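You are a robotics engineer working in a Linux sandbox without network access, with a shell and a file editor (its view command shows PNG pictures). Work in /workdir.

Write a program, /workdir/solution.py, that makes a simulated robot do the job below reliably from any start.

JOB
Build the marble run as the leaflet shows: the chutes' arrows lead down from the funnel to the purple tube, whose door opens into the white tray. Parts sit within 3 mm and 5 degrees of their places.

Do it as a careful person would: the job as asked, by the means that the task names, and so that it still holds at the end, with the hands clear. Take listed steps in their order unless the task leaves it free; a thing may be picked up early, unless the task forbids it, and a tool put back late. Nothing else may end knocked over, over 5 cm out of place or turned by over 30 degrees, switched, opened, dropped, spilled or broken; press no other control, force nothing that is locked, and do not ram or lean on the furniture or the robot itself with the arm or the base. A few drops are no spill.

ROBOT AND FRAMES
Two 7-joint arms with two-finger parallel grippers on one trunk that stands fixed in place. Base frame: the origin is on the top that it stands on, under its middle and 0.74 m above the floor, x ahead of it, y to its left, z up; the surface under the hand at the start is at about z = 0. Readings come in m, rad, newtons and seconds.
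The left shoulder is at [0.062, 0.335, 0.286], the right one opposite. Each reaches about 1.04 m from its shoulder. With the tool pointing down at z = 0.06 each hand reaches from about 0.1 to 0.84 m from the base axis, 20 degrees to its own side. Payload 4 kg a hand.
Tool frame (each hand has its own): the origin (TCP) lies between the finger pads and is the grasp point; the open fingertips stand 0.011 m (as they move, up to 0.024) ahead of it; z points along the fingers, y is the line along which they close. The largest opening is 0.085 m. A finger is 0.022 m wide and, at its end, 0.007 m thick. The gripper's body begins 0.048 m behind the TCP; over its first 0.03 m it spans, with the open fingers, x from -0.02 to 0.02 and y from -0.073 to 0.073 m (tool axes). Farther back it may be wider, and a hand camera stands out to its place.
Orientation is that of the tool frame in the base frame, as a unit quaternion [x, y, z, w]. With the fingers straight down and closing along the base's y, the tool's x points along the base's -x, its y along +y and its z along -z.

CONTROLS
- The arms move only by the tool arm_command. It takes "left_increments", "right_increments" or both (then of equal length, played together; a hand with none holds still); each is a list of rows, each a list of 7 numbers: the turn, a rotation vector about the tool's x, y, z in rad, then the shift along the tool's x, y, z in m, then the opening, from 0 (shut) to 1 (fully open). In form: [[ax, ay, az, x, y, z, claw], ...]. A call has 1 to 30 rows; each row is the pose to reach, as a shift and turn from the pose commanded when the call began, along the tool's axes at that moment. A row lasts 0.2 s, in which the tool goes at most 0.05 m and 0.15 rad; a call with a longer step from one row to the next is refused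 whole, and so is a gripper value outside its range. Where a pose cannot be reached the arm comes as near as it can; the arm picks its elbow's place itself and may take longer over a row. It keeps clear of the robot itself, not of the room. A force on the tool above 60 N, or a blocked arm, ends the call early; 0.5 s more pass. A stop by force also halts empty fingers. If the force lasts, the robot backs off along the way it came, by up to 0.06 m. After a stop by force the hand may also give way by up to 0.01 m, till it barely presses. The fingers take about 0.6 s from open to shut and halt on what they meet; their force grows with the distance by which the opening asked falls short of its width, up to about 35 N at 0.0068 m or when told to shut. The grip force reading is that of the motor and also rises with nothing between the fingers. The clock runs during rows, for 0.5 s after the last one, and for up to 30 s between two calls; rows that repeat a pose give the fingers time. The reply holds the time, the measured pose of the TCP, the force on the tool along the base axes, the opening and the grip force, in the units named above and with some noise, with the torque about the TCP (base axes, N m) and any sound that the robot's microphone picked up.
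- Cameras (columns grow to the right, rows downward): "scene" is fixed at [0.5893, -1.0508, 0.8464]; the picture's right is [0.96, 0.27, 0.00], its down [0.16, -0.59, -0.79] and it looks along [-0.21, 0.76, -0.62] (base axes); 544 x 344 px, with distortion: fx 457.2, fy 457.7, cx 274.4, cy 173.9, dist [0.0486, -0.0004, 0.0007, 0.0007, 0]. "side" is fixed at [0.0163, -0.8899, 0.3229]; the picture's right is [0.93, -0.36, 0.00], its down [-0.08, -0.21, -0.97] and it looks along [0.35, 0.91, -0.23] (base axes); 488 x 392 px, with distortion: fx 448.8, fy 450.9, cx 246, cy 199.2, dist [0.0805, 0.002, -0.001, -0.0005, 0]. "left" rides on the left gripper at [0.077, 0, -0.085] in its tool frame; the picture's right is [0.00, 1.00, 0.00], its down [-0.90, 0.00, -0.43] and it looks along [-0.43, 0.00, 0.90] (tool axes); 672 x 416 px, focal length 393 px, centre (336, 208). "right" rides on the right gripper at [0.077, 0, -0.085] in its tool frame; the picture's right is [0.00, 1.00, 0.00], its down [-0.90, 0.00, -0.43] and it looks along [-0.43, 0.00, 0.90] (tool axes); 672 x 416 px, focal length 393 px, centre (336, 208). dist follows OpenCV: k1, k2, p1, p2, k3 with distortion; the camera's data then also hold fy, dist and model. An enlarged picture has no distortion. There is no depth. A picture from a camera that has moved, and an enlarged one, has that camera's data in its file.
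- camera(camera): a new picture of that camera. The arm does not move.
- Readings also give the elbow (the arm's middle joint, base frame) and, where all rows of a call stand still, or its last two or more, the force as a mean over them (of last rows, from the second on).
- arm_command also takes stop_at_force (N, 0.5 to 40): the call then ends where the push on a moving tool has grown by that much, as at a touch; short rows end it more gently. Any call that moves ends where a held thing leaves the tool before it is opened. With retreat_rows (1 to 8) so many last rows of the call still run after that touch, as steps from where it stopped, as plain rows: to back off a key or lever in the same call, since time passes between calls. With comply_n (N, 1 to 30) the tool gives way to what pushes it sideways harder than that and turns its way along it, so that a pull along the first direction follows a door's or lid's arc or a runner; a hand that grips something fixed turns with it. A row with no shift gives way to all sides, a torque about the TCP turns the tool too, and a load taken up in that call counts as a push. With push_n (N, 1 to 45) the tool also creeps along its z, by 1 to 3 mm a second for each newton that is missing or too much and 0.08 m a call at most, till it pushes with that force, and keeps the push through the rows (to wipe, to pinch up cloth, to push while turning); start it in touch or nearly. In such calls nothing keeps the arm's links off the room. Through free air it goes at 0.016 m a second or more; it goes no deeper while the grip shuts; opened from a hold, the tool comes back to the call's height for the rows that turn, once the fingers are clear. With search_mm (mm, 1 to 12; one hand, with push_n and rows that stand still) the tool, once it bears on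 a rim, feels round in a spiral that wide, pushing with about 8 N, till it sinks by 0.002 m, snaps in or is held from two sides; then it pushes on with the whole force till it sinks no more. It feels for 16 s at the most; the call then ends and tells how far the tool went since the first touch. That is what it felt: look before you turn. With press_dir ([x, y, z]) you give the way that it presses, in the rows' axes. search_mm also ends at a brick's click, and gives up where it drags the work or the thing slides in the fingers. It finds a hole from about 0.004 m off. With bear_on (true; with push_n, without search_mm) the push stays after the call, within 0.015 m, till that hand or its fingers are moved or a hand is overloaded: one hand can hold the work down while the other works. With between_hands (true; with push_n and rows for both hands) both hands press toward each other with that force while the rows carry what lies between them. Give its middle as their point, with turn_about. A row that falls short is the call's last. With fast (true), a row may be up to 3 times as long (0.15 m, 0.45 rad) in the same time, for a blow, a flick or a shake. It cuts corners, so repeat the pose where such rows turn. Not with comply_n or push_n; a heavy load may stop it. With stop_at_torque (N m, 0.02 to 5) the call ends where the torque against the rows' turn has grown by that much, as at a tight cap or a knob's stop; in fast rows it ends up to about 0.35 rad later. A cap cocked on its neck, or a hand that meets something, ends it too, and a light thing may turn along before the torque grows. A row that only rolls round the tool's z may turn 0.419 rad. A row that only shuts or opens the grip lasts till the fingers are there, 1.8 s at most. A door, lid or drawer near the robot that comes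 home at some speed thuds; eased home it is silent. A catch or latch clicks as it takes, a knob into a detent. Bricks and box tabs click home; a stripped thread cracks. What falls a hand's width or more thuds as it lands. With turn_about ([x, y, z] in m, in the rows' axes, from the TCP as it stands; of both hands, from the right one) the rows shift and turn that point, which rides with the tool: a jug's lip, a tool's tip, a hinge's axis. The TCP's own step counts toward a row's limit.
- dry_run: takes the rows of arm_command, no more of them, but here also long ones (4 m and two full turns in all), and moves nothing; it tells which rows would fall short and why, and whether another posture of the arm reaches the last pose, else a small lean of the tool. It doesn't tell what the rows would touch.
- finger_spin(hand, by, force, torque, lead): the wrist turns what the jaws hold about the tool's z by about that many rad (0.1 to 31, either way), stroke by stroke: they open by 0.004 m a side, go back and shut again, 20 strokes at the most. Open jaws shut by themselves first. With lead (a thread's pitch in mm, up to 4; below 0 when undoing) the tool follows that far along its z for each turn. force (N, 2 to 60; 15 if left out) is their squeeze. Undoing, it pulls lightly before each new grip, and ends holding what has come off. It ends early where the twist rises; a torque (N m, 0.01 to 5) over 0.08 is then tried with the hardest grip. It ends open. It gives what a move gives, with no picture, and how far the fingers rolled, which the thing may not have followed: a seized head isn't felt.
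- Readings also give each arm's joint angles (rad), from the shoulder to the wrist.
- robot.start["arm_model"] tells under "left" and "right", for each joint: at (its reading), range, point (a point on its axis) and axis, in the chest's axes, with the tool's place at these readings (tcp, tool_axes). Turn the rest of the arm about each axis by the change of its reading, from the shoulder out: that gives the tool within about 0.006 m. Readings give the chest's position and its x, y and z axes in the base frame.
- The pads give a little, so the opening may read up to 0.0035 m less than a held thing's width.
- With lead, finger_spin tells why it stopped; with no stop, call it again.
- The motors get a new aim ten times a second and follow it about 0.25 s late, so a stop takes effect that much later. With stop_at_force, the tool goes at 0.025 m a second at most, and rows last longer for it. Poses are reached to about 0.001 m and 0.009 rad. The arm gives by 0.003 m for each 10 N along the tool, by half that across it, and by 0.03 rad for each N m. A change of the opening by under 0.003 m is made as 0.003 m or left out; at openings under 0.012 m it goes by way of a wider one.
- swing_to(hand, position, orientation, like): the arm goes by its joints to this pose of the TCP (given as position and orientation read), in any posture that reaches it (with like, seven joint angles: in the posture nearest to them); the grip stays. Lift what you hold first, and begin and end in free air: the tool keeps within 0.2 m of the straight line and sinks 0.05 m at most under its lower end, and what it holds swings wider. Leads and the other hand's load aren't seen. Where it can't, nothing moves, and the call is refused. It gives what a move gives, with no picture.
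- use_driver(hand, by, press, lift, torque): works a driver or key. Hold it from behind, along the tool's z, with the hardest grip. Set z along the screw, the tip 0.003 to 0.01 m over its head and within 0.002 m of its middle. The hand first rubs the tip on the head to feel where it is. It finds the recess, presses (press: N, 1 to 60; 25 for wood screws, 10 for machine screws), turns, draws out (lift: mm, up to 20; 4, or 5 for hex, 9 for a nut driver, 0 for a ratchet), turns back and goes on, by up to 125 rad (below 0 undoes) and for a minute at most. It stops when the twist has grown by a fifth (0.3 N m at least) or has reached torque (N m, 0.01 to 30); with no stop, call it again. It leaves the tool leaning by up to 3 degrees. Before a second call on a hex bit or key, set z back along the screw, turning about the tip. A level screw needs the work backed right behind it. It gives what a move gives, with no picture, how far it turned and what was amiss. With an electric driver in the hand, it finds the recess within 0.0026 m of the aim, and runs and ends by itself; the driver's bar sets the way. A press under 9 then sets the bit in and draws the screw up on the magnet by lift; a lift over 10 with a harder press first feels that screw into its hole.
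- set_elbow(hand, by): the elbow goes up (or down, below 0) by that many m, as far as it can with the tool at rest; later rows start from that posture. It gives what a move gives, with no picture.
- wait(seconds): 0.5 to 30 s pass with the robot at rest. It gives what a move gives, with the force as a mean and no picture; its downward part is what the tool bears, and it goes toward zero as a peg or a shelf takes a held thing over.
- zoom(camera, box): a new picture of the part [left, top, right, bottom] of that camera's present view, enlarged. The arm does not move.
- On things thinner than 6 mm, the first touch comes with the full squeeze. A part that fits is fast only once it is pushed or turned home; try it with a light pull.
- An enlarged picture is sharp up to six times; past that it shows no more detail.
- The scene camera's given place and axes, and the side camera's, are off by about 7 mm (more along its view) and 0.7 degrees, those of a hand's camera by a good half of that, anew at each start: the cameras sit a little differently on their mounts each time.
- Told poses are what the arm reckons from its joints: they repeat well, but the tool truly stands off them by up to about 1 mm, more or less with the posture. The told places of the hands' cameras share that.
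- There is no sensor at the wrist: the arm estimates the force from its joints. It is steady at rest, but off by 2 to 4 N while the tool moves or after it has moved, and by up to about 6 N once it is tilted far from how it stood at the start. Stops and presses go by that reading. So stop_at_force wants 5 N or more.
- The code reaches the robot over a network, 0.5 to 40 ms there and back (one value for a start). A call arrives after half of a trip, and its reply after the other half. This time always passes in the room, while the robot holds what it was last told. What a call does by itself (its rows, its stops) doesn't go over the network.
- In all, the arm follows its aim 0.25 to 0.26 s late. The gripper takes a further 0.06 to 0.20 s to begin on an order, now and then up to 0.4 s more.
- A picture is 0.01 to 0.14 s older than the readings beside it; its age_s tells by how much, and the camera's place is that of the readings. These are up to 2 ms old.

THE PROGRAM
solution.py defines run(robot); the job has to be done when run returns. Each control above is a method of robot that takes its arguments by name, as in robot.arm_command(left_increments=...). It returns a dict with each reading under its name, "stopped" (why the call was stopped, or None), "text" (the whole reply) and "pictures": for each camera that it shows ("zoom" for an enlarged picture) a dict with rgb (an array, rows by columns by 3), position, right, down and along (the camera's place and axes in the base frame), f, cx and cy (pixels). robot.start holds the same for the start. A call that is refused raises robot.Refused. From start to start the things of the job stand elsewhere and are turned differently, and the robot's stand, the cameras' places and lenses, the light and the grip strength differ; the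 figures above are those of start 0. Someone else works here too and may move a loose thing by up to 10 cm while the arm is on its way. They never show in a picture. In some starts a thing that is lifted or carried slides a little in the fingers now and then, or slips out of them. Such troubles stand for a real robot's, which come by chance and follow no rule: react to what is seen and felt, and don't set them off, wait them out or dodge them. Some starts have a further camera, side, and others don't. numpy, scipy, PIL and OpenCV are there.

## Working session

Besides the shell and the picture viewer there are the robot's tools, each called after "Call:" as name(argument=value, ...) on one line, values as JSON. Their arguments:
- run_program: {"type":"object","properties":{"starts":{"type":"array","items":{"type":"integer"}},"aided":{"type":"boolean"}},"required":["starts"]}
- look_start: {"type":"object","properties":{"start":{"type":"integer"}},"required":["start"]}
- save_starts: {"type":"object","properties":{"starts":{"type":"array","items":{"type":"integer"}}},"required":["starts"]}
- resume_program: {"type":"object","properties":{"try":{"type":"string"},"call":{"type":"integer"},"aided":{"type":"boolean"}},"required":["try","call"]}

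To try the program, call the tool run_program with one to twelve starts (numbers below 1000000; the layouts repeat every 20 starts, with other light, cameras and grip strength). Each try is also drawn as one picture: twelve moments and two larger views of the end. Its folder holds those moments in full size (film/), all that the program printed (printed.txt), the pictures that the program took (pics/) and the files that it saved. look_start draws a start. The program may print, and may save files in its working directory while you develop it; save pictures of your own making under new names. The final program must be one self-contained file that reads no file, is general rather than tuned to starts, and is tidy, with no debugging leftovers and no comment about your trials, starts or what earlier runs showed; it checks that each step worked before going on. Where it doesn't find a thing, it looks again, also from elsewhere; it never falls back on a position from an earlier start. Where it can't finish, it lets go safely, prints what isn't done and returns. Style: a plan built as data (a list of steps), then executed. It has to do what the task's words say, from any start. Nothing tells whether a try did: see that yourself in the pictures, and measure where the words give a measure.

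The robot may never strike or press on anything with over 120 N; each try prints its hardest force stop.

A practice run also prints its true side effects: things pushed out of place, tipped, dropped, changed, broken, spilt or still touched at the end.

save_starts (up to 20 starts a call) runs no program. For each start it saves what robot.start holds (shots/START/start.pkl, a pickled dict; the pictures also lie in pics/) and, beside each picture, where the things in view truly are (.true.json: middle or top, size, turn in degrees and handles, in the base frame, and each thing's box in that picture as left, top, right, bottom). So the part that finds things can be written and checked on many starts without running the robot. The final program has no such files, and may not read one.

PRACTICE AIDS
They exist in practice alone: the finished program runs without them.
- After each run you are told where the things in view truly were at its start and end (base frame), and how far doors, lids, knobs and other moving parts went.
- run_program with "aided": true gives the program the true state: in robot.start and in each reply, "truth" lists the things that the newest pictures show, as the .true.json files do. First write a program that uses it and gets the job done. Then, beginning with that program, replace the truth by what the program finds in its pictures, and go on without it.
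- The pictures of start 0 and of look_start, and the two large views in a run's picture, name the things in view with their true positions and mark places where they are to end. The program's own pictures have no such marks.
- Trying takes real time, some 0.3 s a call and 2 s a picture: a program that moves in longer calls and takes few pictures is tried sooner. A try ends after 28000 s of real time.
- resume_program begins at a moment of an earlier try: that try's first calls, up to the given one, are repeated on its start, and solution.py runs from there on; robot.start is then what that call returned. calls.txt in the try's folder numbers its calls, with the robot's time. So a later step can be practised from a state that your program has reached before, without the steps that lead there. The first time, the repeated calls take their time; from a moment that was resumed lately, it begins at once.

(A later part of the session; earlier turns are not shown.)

```bash
cd /workdir; mkdir -p dev; cat > dev/lib0.py <<'E'
import numpy as np, pickle, cv2
from scipy.spatial.transform import Rotation as Rot
R0=np.diag([-1.,1,-1])
def Rz(a): return Rot.from_rotvec([0,0,a]).as_matrix()
def Ry(a): return Rot.from_rotvec([0,a,0]).as_matrix()
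def ori(yaw=0,pitch=0): return Rz(yaw)@Ry(-pitch)@R0
class Arm:
    def __init__(s,robot,h):
        s.r=robot;s.h=h;s.upd(robot.start);s.p=s.mp.copy();s.R=s.mR.copy();s.claw=min(1,s.w/0.085)
    def upd(s,o):
        s.o=o;s.mp=np.array(o[s.h+'_position']);s.mR=Rot.from_quat(o[s.h+'_orientation']).as_matrix();s.w=o[s.h+'_gripper_width'];s.f=np.array(o[s.h+'_force'])
    def go(s,p=None,R=None,claw=None,step=0.04,hold=0,**kw):
        p=s.p if p is None else np.array(p,float);R=s.R if R is None else R
        if claw is not None:s.claw=claw
        d=s.R.T@(p-s.p);rv=Rot.from_matrix(s.R.T@R).as_rotvec()
        n=int(max(1,np.ceil(np.linalg.norm(d)/step),np.ceil(np.linalg.norm(rv)/0.14)))
        if n+hold>30:
            s.go(s.p+(p-s.p)/2,s.R@Rot.from_rotvec(rv/2).as_matrix(),step=step,**kw)
            return s.go(p,R,step=step,hold=hold,**kw)
        rows=[[*map(float,rv*k/n),*map(float,d*k/n),float(s.claw)] for k in list(range(1,n+1))+[n]*hold]
        o=s.r.arm_command(**{s.h+'_increments':rows},**kw);s.upd(o)
        print(s.h,'go',p.round(4),'err',((s.mp-p)*1e3).round(1),'rerr',Rot.from_matrix(s.mR@R.T).as_rotvec().round(4),'f',s.f,'w',s.w,'t',o['clock'],o['stopped'],list(o['pictures']),o[s.h+'_joint angles'])
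        if o['stopped']: s.p=s.mp.copy();s.R=s.mR.copy()
        else: s.p=p;s.R=R
        return o
    def view(s,target,dist,yaw=0,pitch=0):
        R=ori(yaw,pitch);al=R@np.array([-.43,0,.903]);c=np.array(target)-al*dist
        s.go(c-R@np.array([.077,0,-.085]),R)
def proj(c,P):
    d=np.array(P)-c['position'];z=d@c['along']
    return np.stack([c['cx']+c['f']*(d@c['right'])/z,c['cy']+c['f']*(d@c['down'])/z],-1)
E
cat dev/lib0.py > solution.py; cat >> solution.py <<'E'
def run(robot):
    T={}
    for t in robot.start['truth']: T.setdefault(t['name'],t)
    print(robot.start['truth'][:2])
    L=Arm(robot,'left');Rr=Arm(robot,'right')
    c=np.array(T['marble run leaflet']['centre'])
    L.view(c+[0,0,0.0],0.45,0,0.4)
    print(L.o['text']);print(L.o.keys())
    o=robot.camera(camera='left');print(o['text'],o.keys())
    for b in ([120,40,560,312],[130,60,340,190],[320,60,550,200],[130,160,340,290],[320,160,550,300]):
        o=robot.zoom(camera='left',box=b);print(o['text'],{k:(v if k!='rgb' else v.shape) for k,v in o['pictures']['zoom'].items()})
    def close(A,name,dist,yaw,pitch,half):
        c=np.array(T[name]['centre']);A.view(c,dist,yaw,pitch)
        h=half*393/dist
        robot.zoom(camera=A.h,box=[int(336-h),int(208-h*.62),int(336+h),int(208+h*.62)])
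    close(L,'marble run base',0.3,0,-0.44,0.2)
    close(L,'marble run base',0.3,0,0.2,0.15)
    close(L,'green chute',0.25,0,0.2,0.1)
    close(L,'green chute',0.25,0,-0.44,0.1)
    close(L,'green chute',0.25,-1.3,0,0.1)
    L.go([0.35,0.3,0.3],ori())
    for n in ('purple exit tube','teal funnel','pink turret roof'):
        close(Rr,n,0.25,0,-0.44,0.06)
        close(Rr,n,0.33,0.5,0.55,0.06)
    close(Rr,'purple exit tube',0.3,-0.9,0.3,0.06)
E
```

```text
(no output)
```

Call:
run_program(starts=[0], aided=true)

```text
start 0: the program ran to its end; ended at 34 s after 32 calls; force stops 0; side effects: none; picture: runs/002_start0/film.png
truly, at the start (base frame, m): marble run base middle [0.354, -0.013, 0.015], turned -96.0 degrees; purple exit tube middle [0.337, -0.223, 0.022], turned 144.0 degrees; yellow tube middle [0.283, -0.387, 0.022], turned 30.0 degrees; yellow tube middle [0.247, -0.245, 0.022], turned 3.0 degrees; yellow tube middle [0.292, -0.314, 0.022], turned 137.0 degrees; yellow tube middle [0.183, -0.36, 0.022], turned -132.0 degrees; yellow tube middle [0.429, -0.398, 0.022], turned -126.0 degrees; green chute middle [0.365, 0.195, 0.022], turned -77.0 degrees; blue chute middle [0.136, 0.105, 0.022], turned -79.0 degrees; orange chute middle [0.443, 0.214, 0.022], turned 88.0 degrees; red chute middle [0.124, -0.13, 0.022], turned -45.0 degrees; teal funnel middle [0.508, -0.338, 0.019], turned -16.0 degrees; pink turret roof middle [0.401, -0.284, 0.019], turned 21.0 degrees; pink turret roof middle [0.438, -0.223, 0.019], turned -100.0 degrees; marble run leaflet middle [0.654, -0.004, 0.133], turned -93.0 degrees; jupiter ball middle [0.421, -0.475, 0.052], turned -170.0 degrees
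truly, at the end (base frame, m): marble run base middle [0.354, -0.013, 0.015], turned -96.0 degrees; purple exit tube middle [0.337, -0.223, 0.022], turned 144.0 degrees; yellow tube middle [0.283, -0.387, 0.022], turned 30.0 degrees; yellow tube middle [0.247, -0.245, 0.022], turned 3.0 degrees; yellow tube middle [0.292, -0.314, 0.022], turned 137.0 degrees; yellow tube middle [0.183, -0.36, 0.022], turned -132.0 degrees; yellow tube middle [0.429, -0.398, 0.022], turned -126.0 degrees; green chute middle [0.365, 0.195, 0.022], turned -77.0 degrees; blue chute middle [0.136, 0.105, 0.022], turned -79.0 degrees; orange chute middle [0.443, 0.214, 0.022], turned 88.0 degrees; red chute middle [0.124, -0.13, 0.022], turned -45.0 degrees; teal funnel middle [0.497, -0.337, 0.019], turned -6.0 degrees; pink turret roof middle [0.401, -0.284, 0.019], turned 21.0 degrees; pink turret roof middle [0.438, -0.223, 0.019], turned -100.0 degrees; blue marble middle [0.608, -0.28, 0.017], turned 90.0 degrees; marble run leaflet middle [0.654, -0.004, 0.133], turned -93.0 degrees
 0.2661 -0.013   0.1869] err [-0.5 -0.1  0.3] rerr [-0.0034  0.0036 -0.0064] f [-0.4  1.4 -1.2] w 0.0852 t 6.4 None [] [1.021, 0.314, -0.187, 1.937, 0.323, 0.845, 1.742]
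left go [0.3071 0.195  0.1539] err [-0.   0.3  0. ] rerr [-0.0036  0.0017 -0.0044] f [-0.3 -1.5 -0.4] w 0.0852 t 8.3 None [] [0.538, 0.087, -0.084, 2.391, 0.243, 0.511, 2.323]
left go [0.3974 0.195  0.1623] err [-0.1  0.1  0.6] rerr [-0.0024 -0.0024 -0.0015] f [ 1.6  0.2 -0.4] w 0.0852 t 9.9 None [] [0.218, 0.602, -0.089, 1.62, -0.08, 1.34, 2.875]
left go [0.3568 0.2244 0.1628] err [ 3.7 -1.9  0.5] rerr [0.0322 0.0258 0.0979] f [ 0.2 -0.7  0.7] w 0.0852 t 12.5 stopped in row 10 (left hand): the arm was blocked (upper arm on something outside); the commanded pose is now the measured one [] [-0.567, 0.75, -1.461, 2.065, 0.82, 1.183, 3.067]
left go [0.35 0.3  0.3 ] err [   7.5  -93.2 -130.1] rerr [ 0.017   0.0318 -1.1792] f [-0.6  2.3 -1.5] w 0.0852 t 14.2 stopped in row 2 (left hand): the arm was blocked (upper arm on something outside); the commanded pose is now the measured one [] [-0.527, 0.747, -1.482, 2.054, 0.819, 1.199, 2.995]
right go [ 0.3694 -0.223   0.1623] err [-0.4 -0.1 -0.6] rerr [-0.0063  0.0015 -0.0006] f [-1.9 -2.1  2.1] w 0.0852 t 15.9 None [] [2.618, -0.972, 1.796, 1.77, 0.614, 1.501, 2.122]
right go [ 0.1907 -0.3029  0.1697] err [72.4 31.8 -3. ] rerr [-0.0989  0.3959 -0.1878] f [-0.5  0.5 -0.2] w 0.0852 t 17.6 None [] [1.936, -0.71, 1.079, 2.531, 0.81, 0.984, 2.042]
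right go [ 0.5404 -0.338   0.1593] err [   2.8  -28.4 -118.6] rerr [-0.0821  0.3444 -0.1549] f [-0.2 -0.1  0.4] w 0.0852 t 20.9 stopped in row 9 (right hand): the arm was blocked (forearm on something outside); the commanded pose is now the measured one [] [2.855, -1.445, 2.299, 0.621, 0.712, 2.053, 2.758]
right go [ 0.3617 -0.4179  0.1667] err [ 1.1 -0.1 -0.6] rerr [-0.0003 -0.0021  0.0017] f [1.5 0.2 1.3] w 0.0852 t 24.5 None [] [1.333, -1.1, 1.262, 2.464, 1.169, 0.845, 2.902]
right go [ 0.4334 -0.284   0.1593] err [ 0.  -0.1 -0. ] rerr [ 0.0004 -0.0005  0.002 ] f [-1.2 -0.1  2.4] w 0.0852 t 27.4 None [] [2.583, -0.956, 1.96, 1.578, 0.616, 1.574, 2.409]
right go [ 0.2547 -0.3639  0.1667] err [50.  21.6 -1.9] rerr [-0.0714  0.2625 -0.125 ] f [1.3 1.1 1.4] w 0.0852 t 29.9 None [] [1.587, -0.824, 1.127, 2.531, 0.953, 0.934, 2.433]
right go [ 0.272  -0.1411  0.1842] err [ 78.3  10.  -25.2] rerr [-0.0579  0.2594 -0.0798] f [-0.1 -0.3  0.5] w 0.0852 t 33.7 None [] [3.06, -1.103, 1.553, 1.841, 0.977, 1.744, 0.454]
```

```bash
cd /workdir/runs/002_start0; ls . pics film; head -c 6000 printed.txt; cat calls.txt | head -40
```

```text
.:
calls.txt
film
film.png
pics
printed.txt
solution.py

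film:
00_0s.png
01_6s.png
02_6s.png
03_13s.png
04_13s.png
05_18s.png
06_18s.png
07_25s.png
08_25s.png
09_30s.png
10_30s.png
11_34s.png

pics:
000_left.json
000_left.png
000_right.json
000_right.png
000_scene.json
000_scene.png
000_side.json
000_side.png
002_left.json
002_left.png
003_zoom.json
003_zoom.png
004_zoom.json
004_zoom.png
005_zoom.json
005_zoom.png
006_zoom.json
006_zoom.png
007_zoom.json
007_zoom.png
009_zoom.json
009_zoom.png
012_zoom.json
012_zoom.png
014_zoom.json
014_zoom.png
016_zoom.json
016_zoom.png
019_zoom.json
019_zoom.png
022_zoom.json
022_zoom.png
025_zoom.json
025_zoom.png
027_zoom.json
027_zoom.png
030_zoom.json
030_zoom.png
032_zoom.json
032_zoom.png
035_zoom.json
035_zoom.png
037_zoom.json
037_zoom.png
[{'name': 'marble run base', 'centre': [0.354, -0.013, 0.015], 'size': [0.17, 0.21, 0.03], 'yaw': -96.0, 'tilt': 0, 'foot_top_z': [0.0, 0.03]}, {'name': 'purple exit tube', 'centre': [0.337, -0.223, 0.022], 'size': [0.036, 0.036, 0.044], 'yaw': 144.0, 'tilt': 0, 'foot_top_z': [0.0, 0.044]}]
left go [ 0.4216 -0.004   0.3836] err [ 0.   0.6 -1.1] rerr [ 0.002  -0.0007  0.0004] f [-0.7  0.4  1. ] w 0.0852 t 2.1 None [] [0.726, 0.253, -0.29, 1.412, 0.422, 1.286, 2.063]
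clock: 2.1
left_position: [0.4216, -0.0034, 0.3825]
left_orientation: [0.0, 0.98, 0.001, 0.199]
left_force: [-0.7, 0.4, 1.0]
left_wrist_torque: [-0.09, 0.05, -0.25]
left_gripper_width: 0.0852
left_grip_force: 0.0
left_joint angles: [0.726, 0.253, -0.29, 1.412, 0.422, 1.286, 2.063]
left_elbow: [0.1411, 0.2651, 0.6941]
right_position: [0.3915, -0.3761, 0.315]
right_orientation: [-0.001, 1.0, 0.0, 0.001]
right_force: [0.2, -1.1, -0.2]
right_wrist_torque: [0.18, -0.01, -0.01]
right_gripper_width: 0.0852
right_grip_force: 0.1
right_joint angles: [1.899, -0.721, 1.246, 1.785, 0.677, 1.616, 2.431]
right_elbow: [0.157, -0.5849, 0.606]
left joints allow a turn about the tool's z of: [1.047, -5.411]
chest position: [-0.0001, 0.0, 0.2856]
chest axes: [[1.0, 0.0, 0.0], [0.0, 1.0, 0.0], [0.0, 0.0, 1.0]]
dict_keys(['stopped', 'text', 'clock', 'left_position', 'left_orientation', 'left_force', 'left_wrist_torque', 'left_gripper_width', 'left_grip_force', 'left_joint angles', 'left_elbow', 'right_position', 'right_orientation', 'right_force', 'right_wrist_torque', 'right_gripper_width', 'right_grip_force', 'right_joint angles', 'right_elbow', "left joints allow a turn about the tool's z of", 'chest position', 'chest axes', 'truth', 'pictures'])
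taken dict_keys(['stopped', 'text', 'taken', 'truth', 'pictures'])
1.53 times; it has an f, cx and cy of its own {'position': array([ 0.3183, -0.0034,  0.431 ]), 'right': array([3.e-04, 1.e+00, 9.e-04]), 'down': array([ 0.6647, -0.001 ,  0.7471]), 'along': array([ 7.471e-01,  3.000e-04, -6.647e-01]), 'f': 600.8, 'cx': 329.9, 'cy': 256.9, 'age_s': 0.041, 'rgb': (416, 672, 3)}
3.20 times; it has an f, cx and cy of its own {'position': array([ 0.3183, -0.0034,  0.431 ]), 'right': array([3.e-04, 1.e+00, 9.e-04]), 'down': array([ 0.6647, -0.0009,  0.7471]), 'along': array([ 7.471e-01,  3.000e-04, -6.647e-01]), 'f': 1258.8, 'cx': 659.2, 'cy': 473.6, 'age_s': 0.027, 'rgb': (416, 672, 3)}
2.92 times; it has an f, cx and cy of its own {'position': array([ 0.3183, -0.0034,  0.431 ]), 'right': array([3.e-04, 1.e+00, 9.e-04]), 'down': array([ 0.6647, -0.0009,  0.7471]), 'along': array([ 7.471e-01,  3.000e-04, -6.647e-01]), 'f': 1149.3, 'cx': 46.7, 'cy': 435.9, 'age_s': 0.047, 'rgb': (416, 672, 3)}
3.20 times; it has an f, cx and cy of its own {'position': array([ 0.3183, -0.0034,  0.431 ]), 'right': array([3.e-04, 1.e+00, 9.e-04]), 'down': array([ 0.6646, -0.0009,  0.7471]), 'along': array([ 7.471e-01,  3.000e-04, -6.646e-01]), 'f': 1258.8, 'cx': 659.2, 'cy': 153.6, 'age_s': 0.034, 'rgb': (416, 672, 3)}
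2.92 times; it has an f, cx and cy of its own {'position': array([ 0.3182, -0.0034,  0.431 ]), 'right': array([4.e-04, 1.e+00, 9.e-04]), 'down': array([ 0.6646, -0.0009,  0.7471]), 'along': array([ 7.471e-01,  3.000e-04, -6.646e-01]), 'f': 1149.3, 'cx': 46.7, 'cy': 143.7, 'age_s': 0.054, 'rgb': (416, 672, 3)}
left go [ 0.3861 -0.013   0.2053] err [ 0.6 -0.3 -0.5] rerr [-0.0024 -0.0005 -0.0015] f [2.6 0.7 0.9] w 0.0852 t 4.1 None [] [0.464, 0.759, -0.351, 1.21, -0.061, 1.529, 2.393]
left go [ 0.2661 -0.013   0.1869] err [-0.5 -0.1  0.3] rerr [-0.0034  0.0036 -0.0064] f [-0.4  1.4 -1.2] w 0.0852 t 6.4 None [] [1.021, 0.314, -0.187, 1.937, 0.323, 0.845, 1.742]
left go [0.3071 0.195  0.1539] err [-0.   0.3  0. ] rerr [-0.0036  0.0017 -0.0044] f [-0.3 -1.5 -0.4] w 0.0852 t 8.3 None [] [0.538, 0.087, -0.084, 2.391, 0.243, 0.511, 2.323]
left go [0.3974 0.195  0.1623] err [-0.1  0.1  0.6] rerr [-0.0024 -0.0024 -0.0015] f [ 1.6  0.2 -0.4] w 0.0852 t 9.9 None [] [0.218, 0.602, -0.089, 1.62, -0.08, 1.34, 2.875]
left go [0.3568 0.2244 0.1628] err [ 3.7 -1.9  0.5] rerr [0.0322 0.0258 0.0979] f [ 0.2 -0.7  0.7] w 0.0852 t 12.5 stopped in row 10 (left hand): the arm was blocked (upper arm on something outside); the commanded pose is now the measured one [] [-0.567, 0.75, -1.461, 2.065, 0.82, 1.183, 3.067]
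left go [0.35 0.3  0.3 ] err [   7.5  -93.2 -130.1] rerr [ 0.017   0.0318 -1.1792] f [-0.6  2.3 -1.5] w 0.0852 t 14.2 stopped in row 2 (left hand): the arm was blocked (upper arm on something outside); the commanded pose is now the measured one [] [-0.527, 0.747, -1.482, 2.054, 0.819, 1.199, 2.995]
right go [ 0.3694 -0.223   0.1623] err [-0.4 -0.1 -0.6] rerr [-0.0063  0.0015 -0.0006] f [-1.9 -2.1  2.1] w 0.0852 t 15.9 None [] [2.618, -0.972, 1.796, 1.77, 0.614, 1.501, 2.122]
right go [ 0.1907 -0.3029  0.1697] err [72.4 31.8 -3. ] rerr [-0.0989  0.3959 -0.1878] f [-0.5  0.5 -0.2] w 0.0852 t 17.6 None [] [1.936, -0.71, 1.079, 2.531, 0.81, 0.984, 2.042]
right go [ 0.5404 -0.338   0.1593] err [   2.8  -28.4 -118.6] rerr [-0.0821  0.3444 -0.1549] f [-0.2 -0.1  0.4] w 0.0852 t 20.9 stopped in row 9 (right hand): the arm was blocked (forearm on something outside); the commanded pose is now the measured one [] [2.855, -1.445, 2.299, 0.621, 0.712, 2.053, 2.758]
right go [ 0.3617 -0.4179  0.1667] err [ 1.1 -0.1 -0.6] rerr [-0.0003 -0.0021  0.0017] f [1.5 0.2 1.3] w 0.0852 t 24.5 None [] [1.333, -1.1, 1.262, 2.464, 1.169, 0.845, 2.902]
right go [ 0.4334 -0.284   0.1593] err [ 0.  -0.1 -0. ] rerr [ 0.0004 -0.0005  0.002 ] f [-1.2 -0.1  2.4] w 0.0852 t 27.4 None [] [2.583, -0.956, 1.96, 1.578, 0.616, 1.574, 2.409]
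right go [ 0.2547 -0.3639  0.1667] err [50.  21.6 -1.9] rerr [-0.0714  0.2625 -0.125 ] f [1.3 1.1 1.4] w 0.0852 t 29.9 None [] [1.587, -0.824, 1.127, 2.531, 0.953, 0.934, 2.433]
right go [ 0.272  -0.1411  0.1842] err [ 78.3  10.  -25.2] rerr [-0.0579  0.2594 -0.0798] f [-0.1 -0.3  0.5] w 0.0852 t 33.7 None [] [3.06, -1.103, 1.553, 1 2.1 s arm_command
2 2.1 s camera
3 2.1 s zoom
4 2.1 s zoom
5 2.1 s zoom
6 2.2 s zoom
7 2.2 s zoom
8 4.1 s arm_command
9 4.1 s zoom
10 6.4 s arm_command
11 6.4 s zoom
12 8.3 s arm_command
13 8.3 s zoom
14 9.9 s arm_command
15 9.9 s zoom
16 12.5 s arm_command
17 12.6 s zoom
18 14.2 s arm_command
19 15.9 s arm_command
20 15.9 s zoom
21 17.6 s arm_command
22 17.6 s zoom
23 20.9 s arm_command
24 20.9 s zoom
25 24.5 s arm_command
26 24.5 s zoom
27 27.4 s arm_command
28 27.4 s zoom
29 29.9 s arm_command
30 29.9 s zoom
31 33.7 s arm_command
32 33.7 s zoom
```

View /workdir/runs/002_start0/film.png

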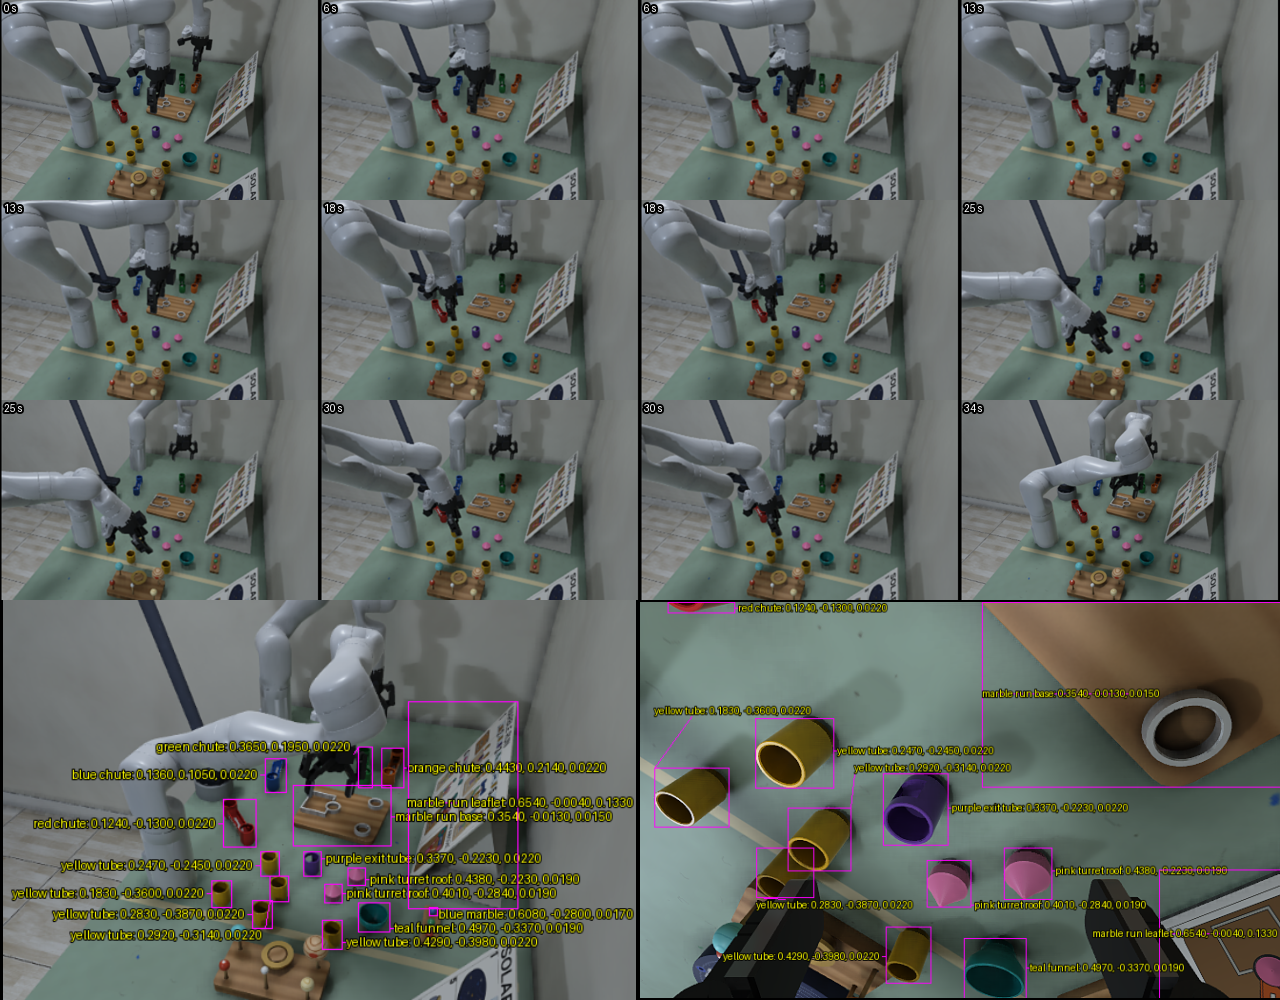

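```bash
cd /workdir; cat > tmp/grid.py <<'E'
import sys,cv2,numpy as np
out,cols=sys.argv[1],int(sys.argv[2]);fs=sys.argv[3:]
sc=1
if fs[0].startswith('x'): sc=float(fs[0][1:]);fs=fs[1:]
ims=[]
for f in fs:
    im=cv2.imread(f); im=cv2.resize(im,(int(672*sc),int(416*sc)),interpolation=cv2.INTER_AREA if sc<1 else cv2.INTER_CUBIC); cv2.putText(im,'/'.join([f.split('/')[-3][-8:] if f.count('/')>1 else '',f.split('/')[-1][:-4]]),(3,14),0,0.45,(0,255,255),1);ims.append(im)
while len(ims)%cols: ims.append(ims[0]*0)
cv2.imwrite(out,np.vstack([np.hstack(ims[i:i+cols]) for i in range(0,len(ims),cols)]))
E
P=runs/002_start0/pics; python3 tmp/grid.py tmp/a.png 2 x1.3 $P/00{4,5,6,7}_zoom.png; python3 tmp/grid.py tmp/b.png 3 $P/0{03,09,12,14,16,19,22,25,30,32,35,37}_zoom.png
```

```text
(no output)
```

View /workdir/tmp/a.png

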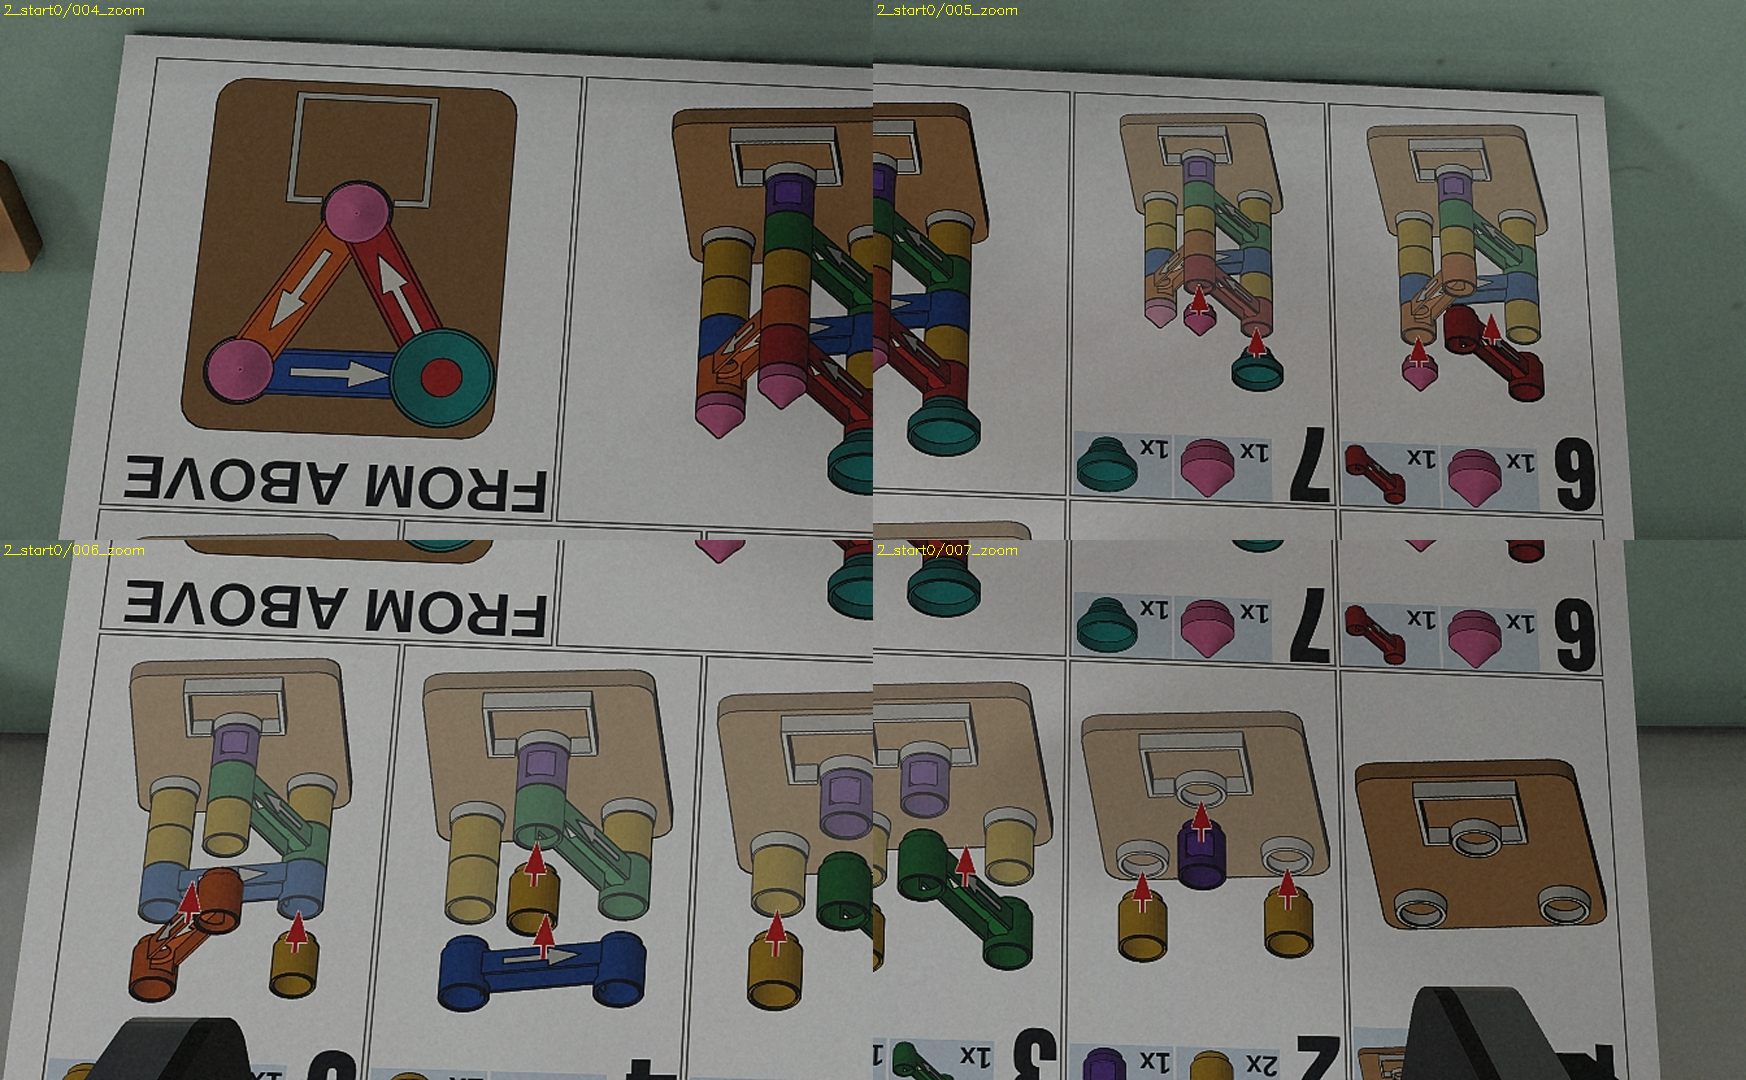

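View /workdir/tmp/b.png

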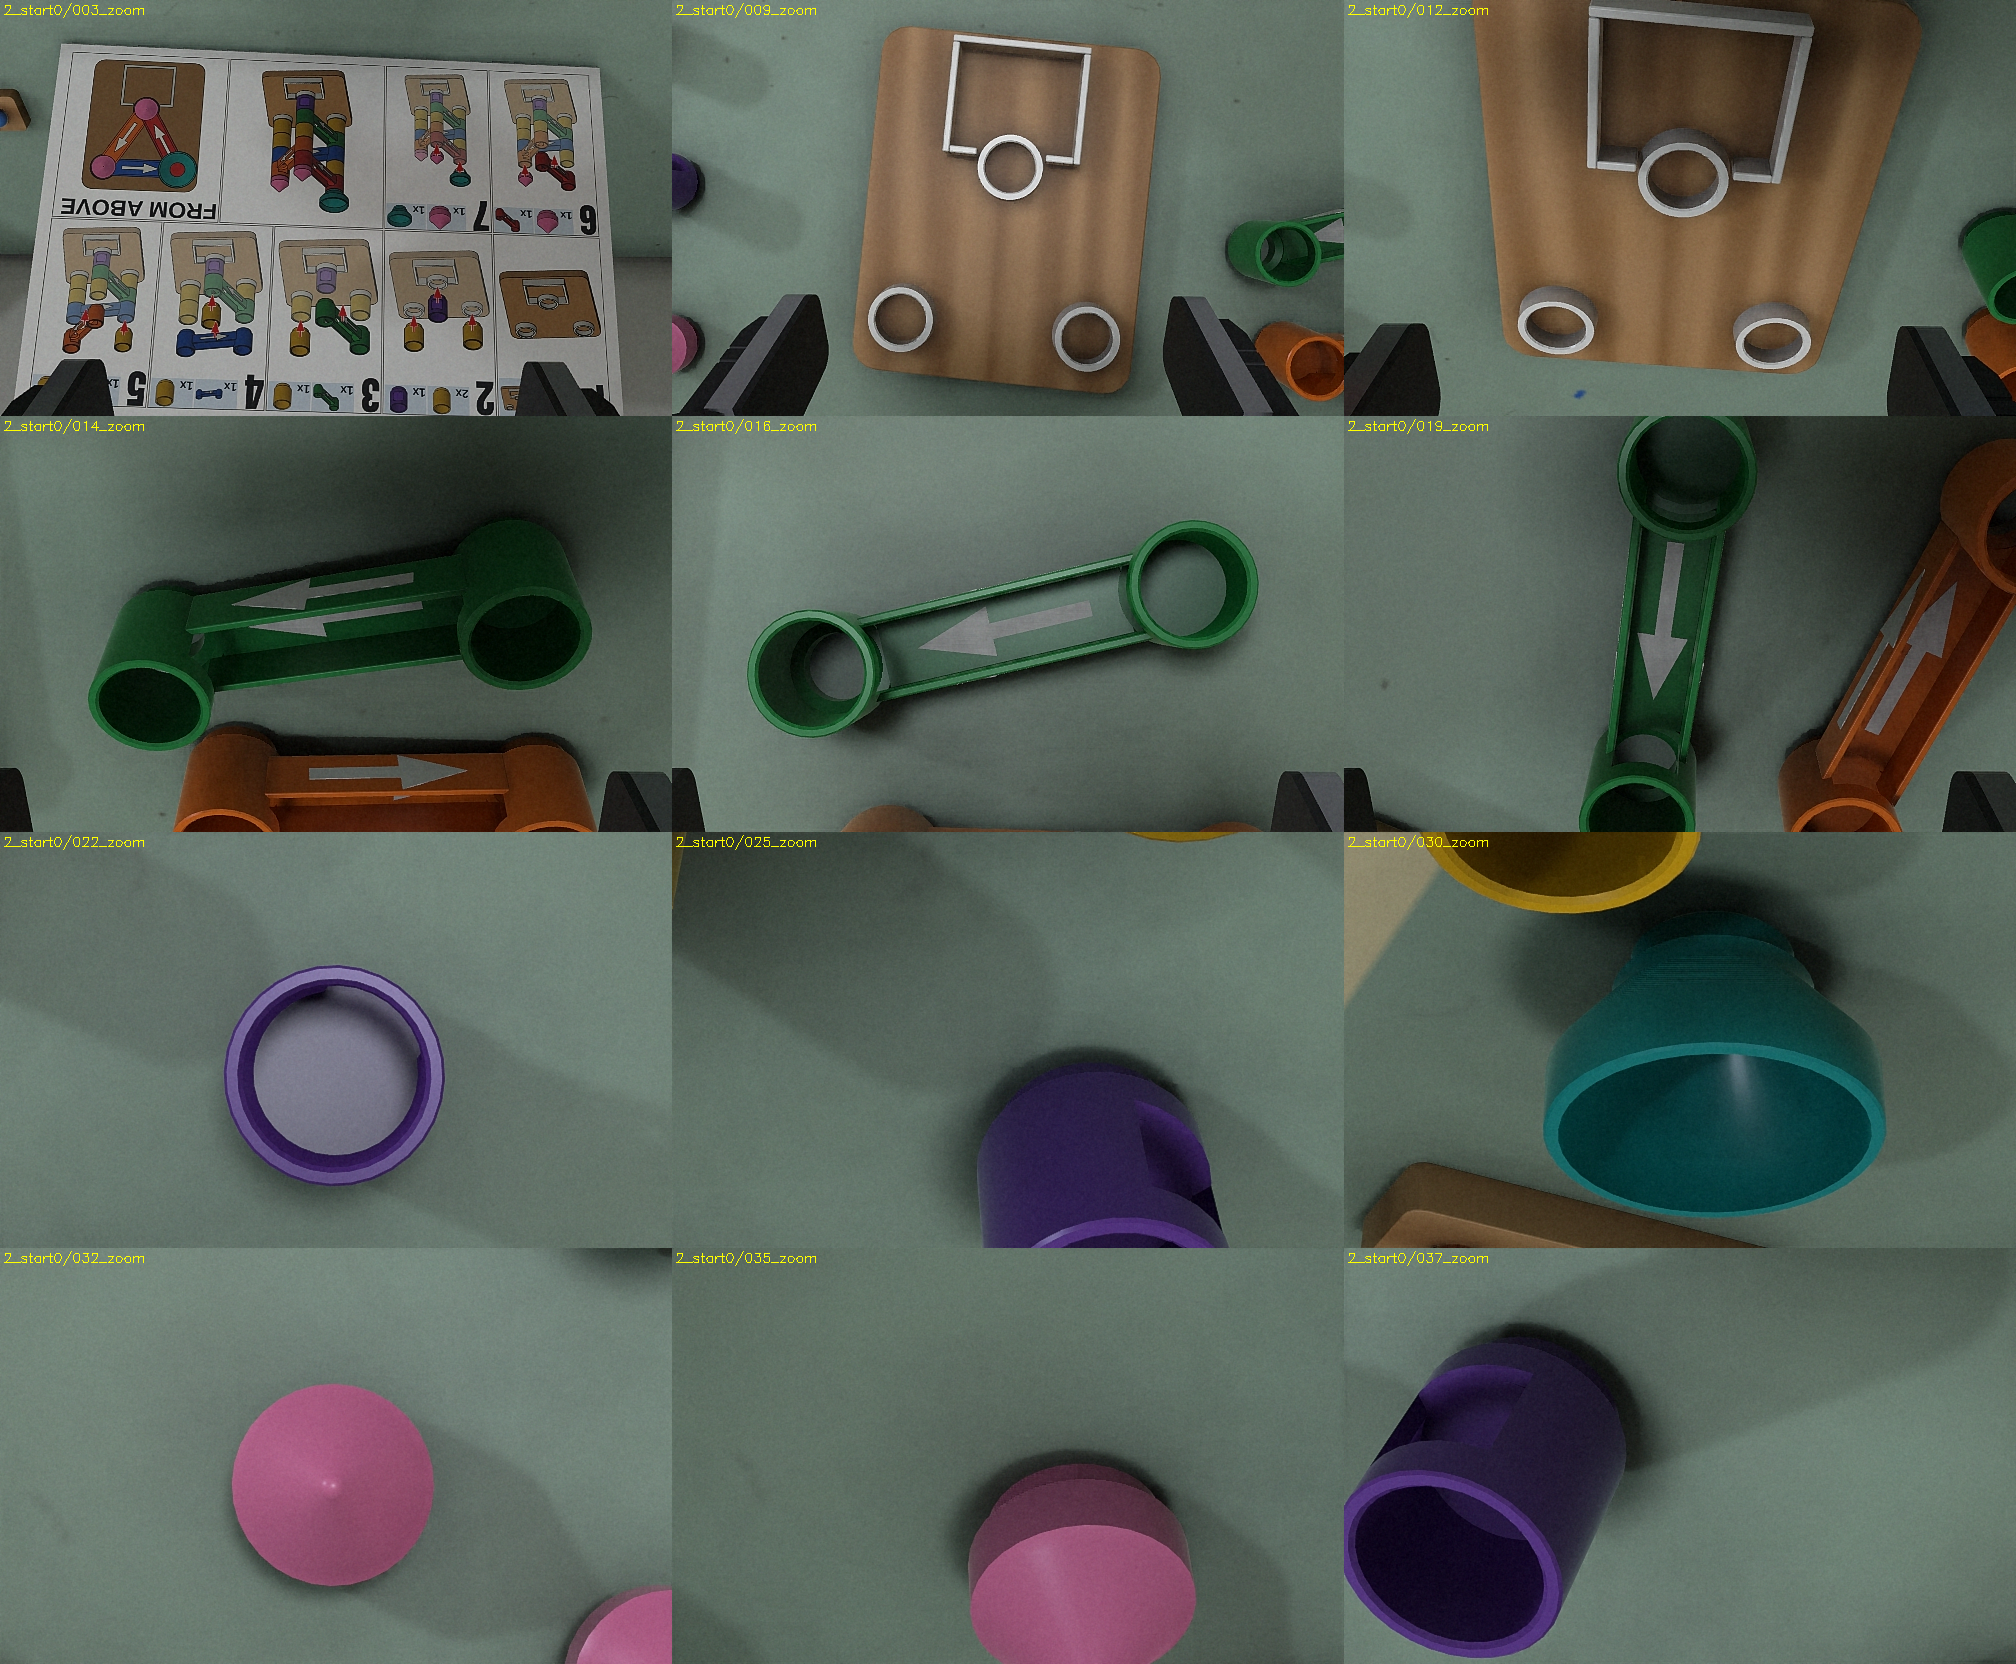

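```bash
cd /workdir; cat > tmp/kin0.py <<'E'
import pickle,numpy as np
from scipy.spatial.transform import Rotation as Rot
np.set_printoptions(precision=4,suppress=True,linewidth=160)
def fk(m,q):
    R=np.eye(3);t=np.zeros(3);P=[];A=[]
    for i in range(7):
        p=np.array(m['point'][i]);a=np.array(m['axis'][i]);a/=np.linalg.norm(a)
        P.append(R@p+t);A.append(R@a)
        r=Rot.from_rotvec(a*(q[i]-m['at'][i])).as_matrix()
        t=t+R@(p-r@p);R=R@r
    return np.array(P),np.array(A),R@np.array(m['tcp'])+t,R@np.array(m['tool_axes']).T
for s in range(20):
    d=pickle.load(open(f'shots/{s}/start.pkl','rb'))
    print(s,d['left_joint angles'],d['right_joint angles'],[ (c,p['rgb'].shape[:2],p['f']) for c,p in d['pictures'].items() if c in('left','right')], 'dist' in d['pictures']['left'])
    if s in(0,):
      for h in('left','right'):
        P,A,t,R=fk(d['arm_model'][h],np.zeros(7));print(np.hstack([P+d['chest position'],A]),t+d['chest position'],R,sep='\n')
    if s<4:
      for h in('left','right'):
        c=d['pictures'][h];R=Rot.from_quat(d[h+'_orientation']).as_matrix()
        print('   ',R.T@(c['position']-d[h+'_position']),R.T@c['right'],R.T@c['along'])
E
python3 tmp/kin0.py; python3 tmp/grid.py tmp/a.png 3 shots/{0,1,2,3,4,6,9,12,13}/pics/000_side.png
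```

```text
0 [0.461, 0.515, -0.284, 1.405, 0.147, 1.241, 2.384] [1.897, -0.721, 1.244, 1.785, 0.677, 1.616, 2.429] [('right', (416, 672), 393.4), ('left', (416, 672), 393.4)] False
[[ 0.0599  0.33    0.1573  0.      0.     -1.    ]
 [ 0.0599  0.3354  0.2856  0.0001  1.      0.    ]
 [ 0.0599  0.3418  0.496  -0.      0.      1.    ]
 [ 0.0599  0.3353  0.7064  0.      1.      0.    ]
 [ 0.0599  0.329   0.9148  0.     -0.0001  1.    ]
 [ 0.0598  0.3288  1.0207  0.      1.      0.0001]
 [ 0.0599  0.3286  1.1882 -0.0001 -0.0001  1.    ]]
[0.0599 0.3286 1.3302]
[[-1.     -0.0001 -0.0001]
 [ 0.0001 -1.     -0.0001]
 [-0.0001 -0.0001  1.    ]]
[[ 0.0599 -0.33    0.1573  0.      0.      1.    ]
 [ 0.0599 -0.3354  0.2856  0.0001  1.      0.    ]
 [ 0.0599 -0.3417  0.496  -0.0001  0.     -1.    ]
 [ 0.0599 -0.3353  0.7063  0.0002  1.     -0.    ]
 [ 0.0599 -0.3289  0.9147 -0.0001 -0.0001 -1.    ]
 [ 0.0599 -0.3287  1.0207  0.0001  1.      0.    ]
 [ 0.0599 -0.3285  1.1882 -0.0001  0.     -1.    ]]
[ 0.0599 -0.3285  1.3302]
[[-1.     -0.0001  0.0001]
 [ 0.0001 -1.     -0.    ]
 [ 0.0001 -0.      1.    ]]
    [ 0.0765  0.0002 -0.0849] [-0.0021  1.     -0.0001] [-0.4302 -0.0008  0.9028]
    [ 0.0772 -0.0001 -0.0847] [-0.0016  1.      0.0004] [-0.4293 -0.0011  0.9032]
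1 [0.564, 0.735, -0.143, 0.689, 0.096, 1.721, 2.487] [0.764, 0.332, 1.332, 1.581, -0.325, 1.48, -2.559] [('right', (416, 672), 393.4), ('left', (416, 672), 393.4)] False
    [ 0.0765  0.0001 -0.0849] [-0.0004  1.     -0.0003] [-0.4287  0.0001  0.9034]
    [ 0.0773 -0.0001 -0.0846] [-0.0017  1.      0.0002] [-0.4279 -0.001   0.9038]
2 [0.45, 0.51, -0.286, 1.421, 0.147, 1.232, 2.391] [2.009, -0.695, 1.319, 1.719, 0.67, 1.614, 2.421] [('right', (416, 672), 393.4), ('left', (416, 672), 393.4)] False
    [ 0.0762  0.0003 -0.0852] [ 0.0011  1.     -0.0017] [-0.4307  0.002   0.9025]
    [ 0.0768 -0.     -0.0846] [-0.      1.     -0.0016] [-0.431   0.0014  0.9024]
3 [-0.157, 0.335, -0.728, 1.707, 0.237, 1.19, 2.506] [-0.4, 0.641, -0.951, 1.433, 0.525, 1.337, 2.567] [('right', (416, 672), 393.4), ('left', (416, 672), 393.4)] False
    [ 0.0764  0.0003 -0.0848] [-0.0001  1.      0.0015] [-0.4301 -0.0014  0.9027]
    [ 0.0774  0.0001 -0.0845] [-0.0003  1.      0.0012] [-0.4295 -0.0012  0.9031]
4 [0.344, 0.403, -0.337, 1.363, 0.133, 1.398, 2.463] [0.241, 0.405, 0.81, 1.63, -0.307, 1.239, -2.512] [('right', (416, 672), 393.4), ('left', (416, 672), 393.4)] False
5 [-0.735, 0.579, -1.663, 1.635, 0.578, 1.566, 2.192] [0.382, 0.407, -0.281, 1.384, 0.113, 1.368, 2.477] [('right', (416, 672), 393.4), ('left', (416, 672), 393.4)] False
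6 [-0.129, 0.602, 0.661, 1.34, -0.368, 1.321, -2.346] [0.775, 0.33, -0.016, 1.347, 0.005, 1.464, 2.351] [('right', (416, 672), 393.4), ('left', (416, 672), 393.4)] False
7 [0.428, 0.531, -0.354, 1.395, 0.185, 1.248, 2.346] [0.351, 0.513, 0.908, 1.525, -0.412, 1.304, -2.538] [('right', (416, 672), 393.4), ('left', (416, 672), 393.4)] False
8 [-0.173, 0.489, -0.667, 1.532, 0.314, 1.229, 2.597] [-0.442, 0.571, -1.121, 1.48, 0.52, 1.408, 2.443] [('right', (416, 672), 393.4), ('left', (416, 672), 393.4)] False
9 [0.414, 0.651, -0.3, 0.859, 0.182, 1.653, 2.501] [2.053, -0.717, 1.342, 1.731, 0.695, 1.597, 2.382] [('right', (416, 672), 393.4), ('left', (416, 672), 393.4)] False
10 [-0.093, 0.347, -0.738, 1.553, 0.237, 1.333, 2.47] [-0.377, 0.583, -1.079, 1.449, 0.513, 1.412, 2.431] [('right', (416, 672), 393.4), ('left', (416, 672), 393.4)] False
11 [-0.733, 0.463, -1.274, 1.478, 0.442, 1.522, 2.609] [-0.152, 0.309, -0.78, 1.489, 0.218, 1.431, 2.506] [('right', (416, 672), 393.4), ('left', (416, 672), 393.4)] False
12 [0.284, 0.391, -0.398, 1.374, 0.15, 1.405, 2.461] [0.452, 0.496, 1.054, 1.367, -0.428, 1.517, -2.573] [('right', (416, 672), 393.4), ('left', (416, 672), 393.4)] False
13 [0.316, 0.613, -0.387, 0.984, 0.218, 1.581, 2.506] [-0.073, 0.517, 0.702, 1.316, -0.328, 1.424, -2.386] [('right', (416, 672), 393.4), ('left', (416, 672), 393.4)] False
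14 [0.115, 0.36, -0.555, 1.424, 0.19, 1.41, 2.468] [-0.483, 0.531, -1.129, 1.454, 0.48, 1.456, 2.496] [('right', (416, 672), 393.4), ('left', (416, 672), 393.4)] False
15 [-0.862, 0.553, -1.669, 1.761, 0.553, 1.457, 2.25] [0.112, 0.353, -0.564, 1.379, 0.187, 1.464, 2.473] [('right', (416, 672), 393.4), ('left', (416, 672), 393.4)] False
16 [0.03, 0.307, -0.534, 1.604, 0.161, 1.274, 2.552] [-0.117, 0.321, -0.768, 1.447, 0.223, 1.463, 2.492] [('right', (416, 672), 393.4), ('left', (416, 672), 393.4)] False
17 [-0.689, 0.469, -1.22, 1.518, 0.442, 1.461, 2.597] [0.354, 0.485, -0.375, 1.466, 0.183, 1.225, 2.388] [('right', (416, 672), 393.4), ('left', (416, 672), 393.4)] False
18 [0.157, 0.321, -0.447, 1.454, 0.138, 1.398, 2.534] [-0.602, 0.592, -1.368, 1.403, 0.578, 1.595, 2.431] [('right', (416, 672), 393.4), ('left', (416, 672), 393.4)] False
19 [-0.059, 0.326, -0.651, 1.609, 0.204, 1.276, 2.512] [-0.597, 0.382, -1.23, 1.74, 0.375, 1.286, 2.424] [('right', (416, 672), 393.4), ('left', (416, 672), 393.4)] False
```

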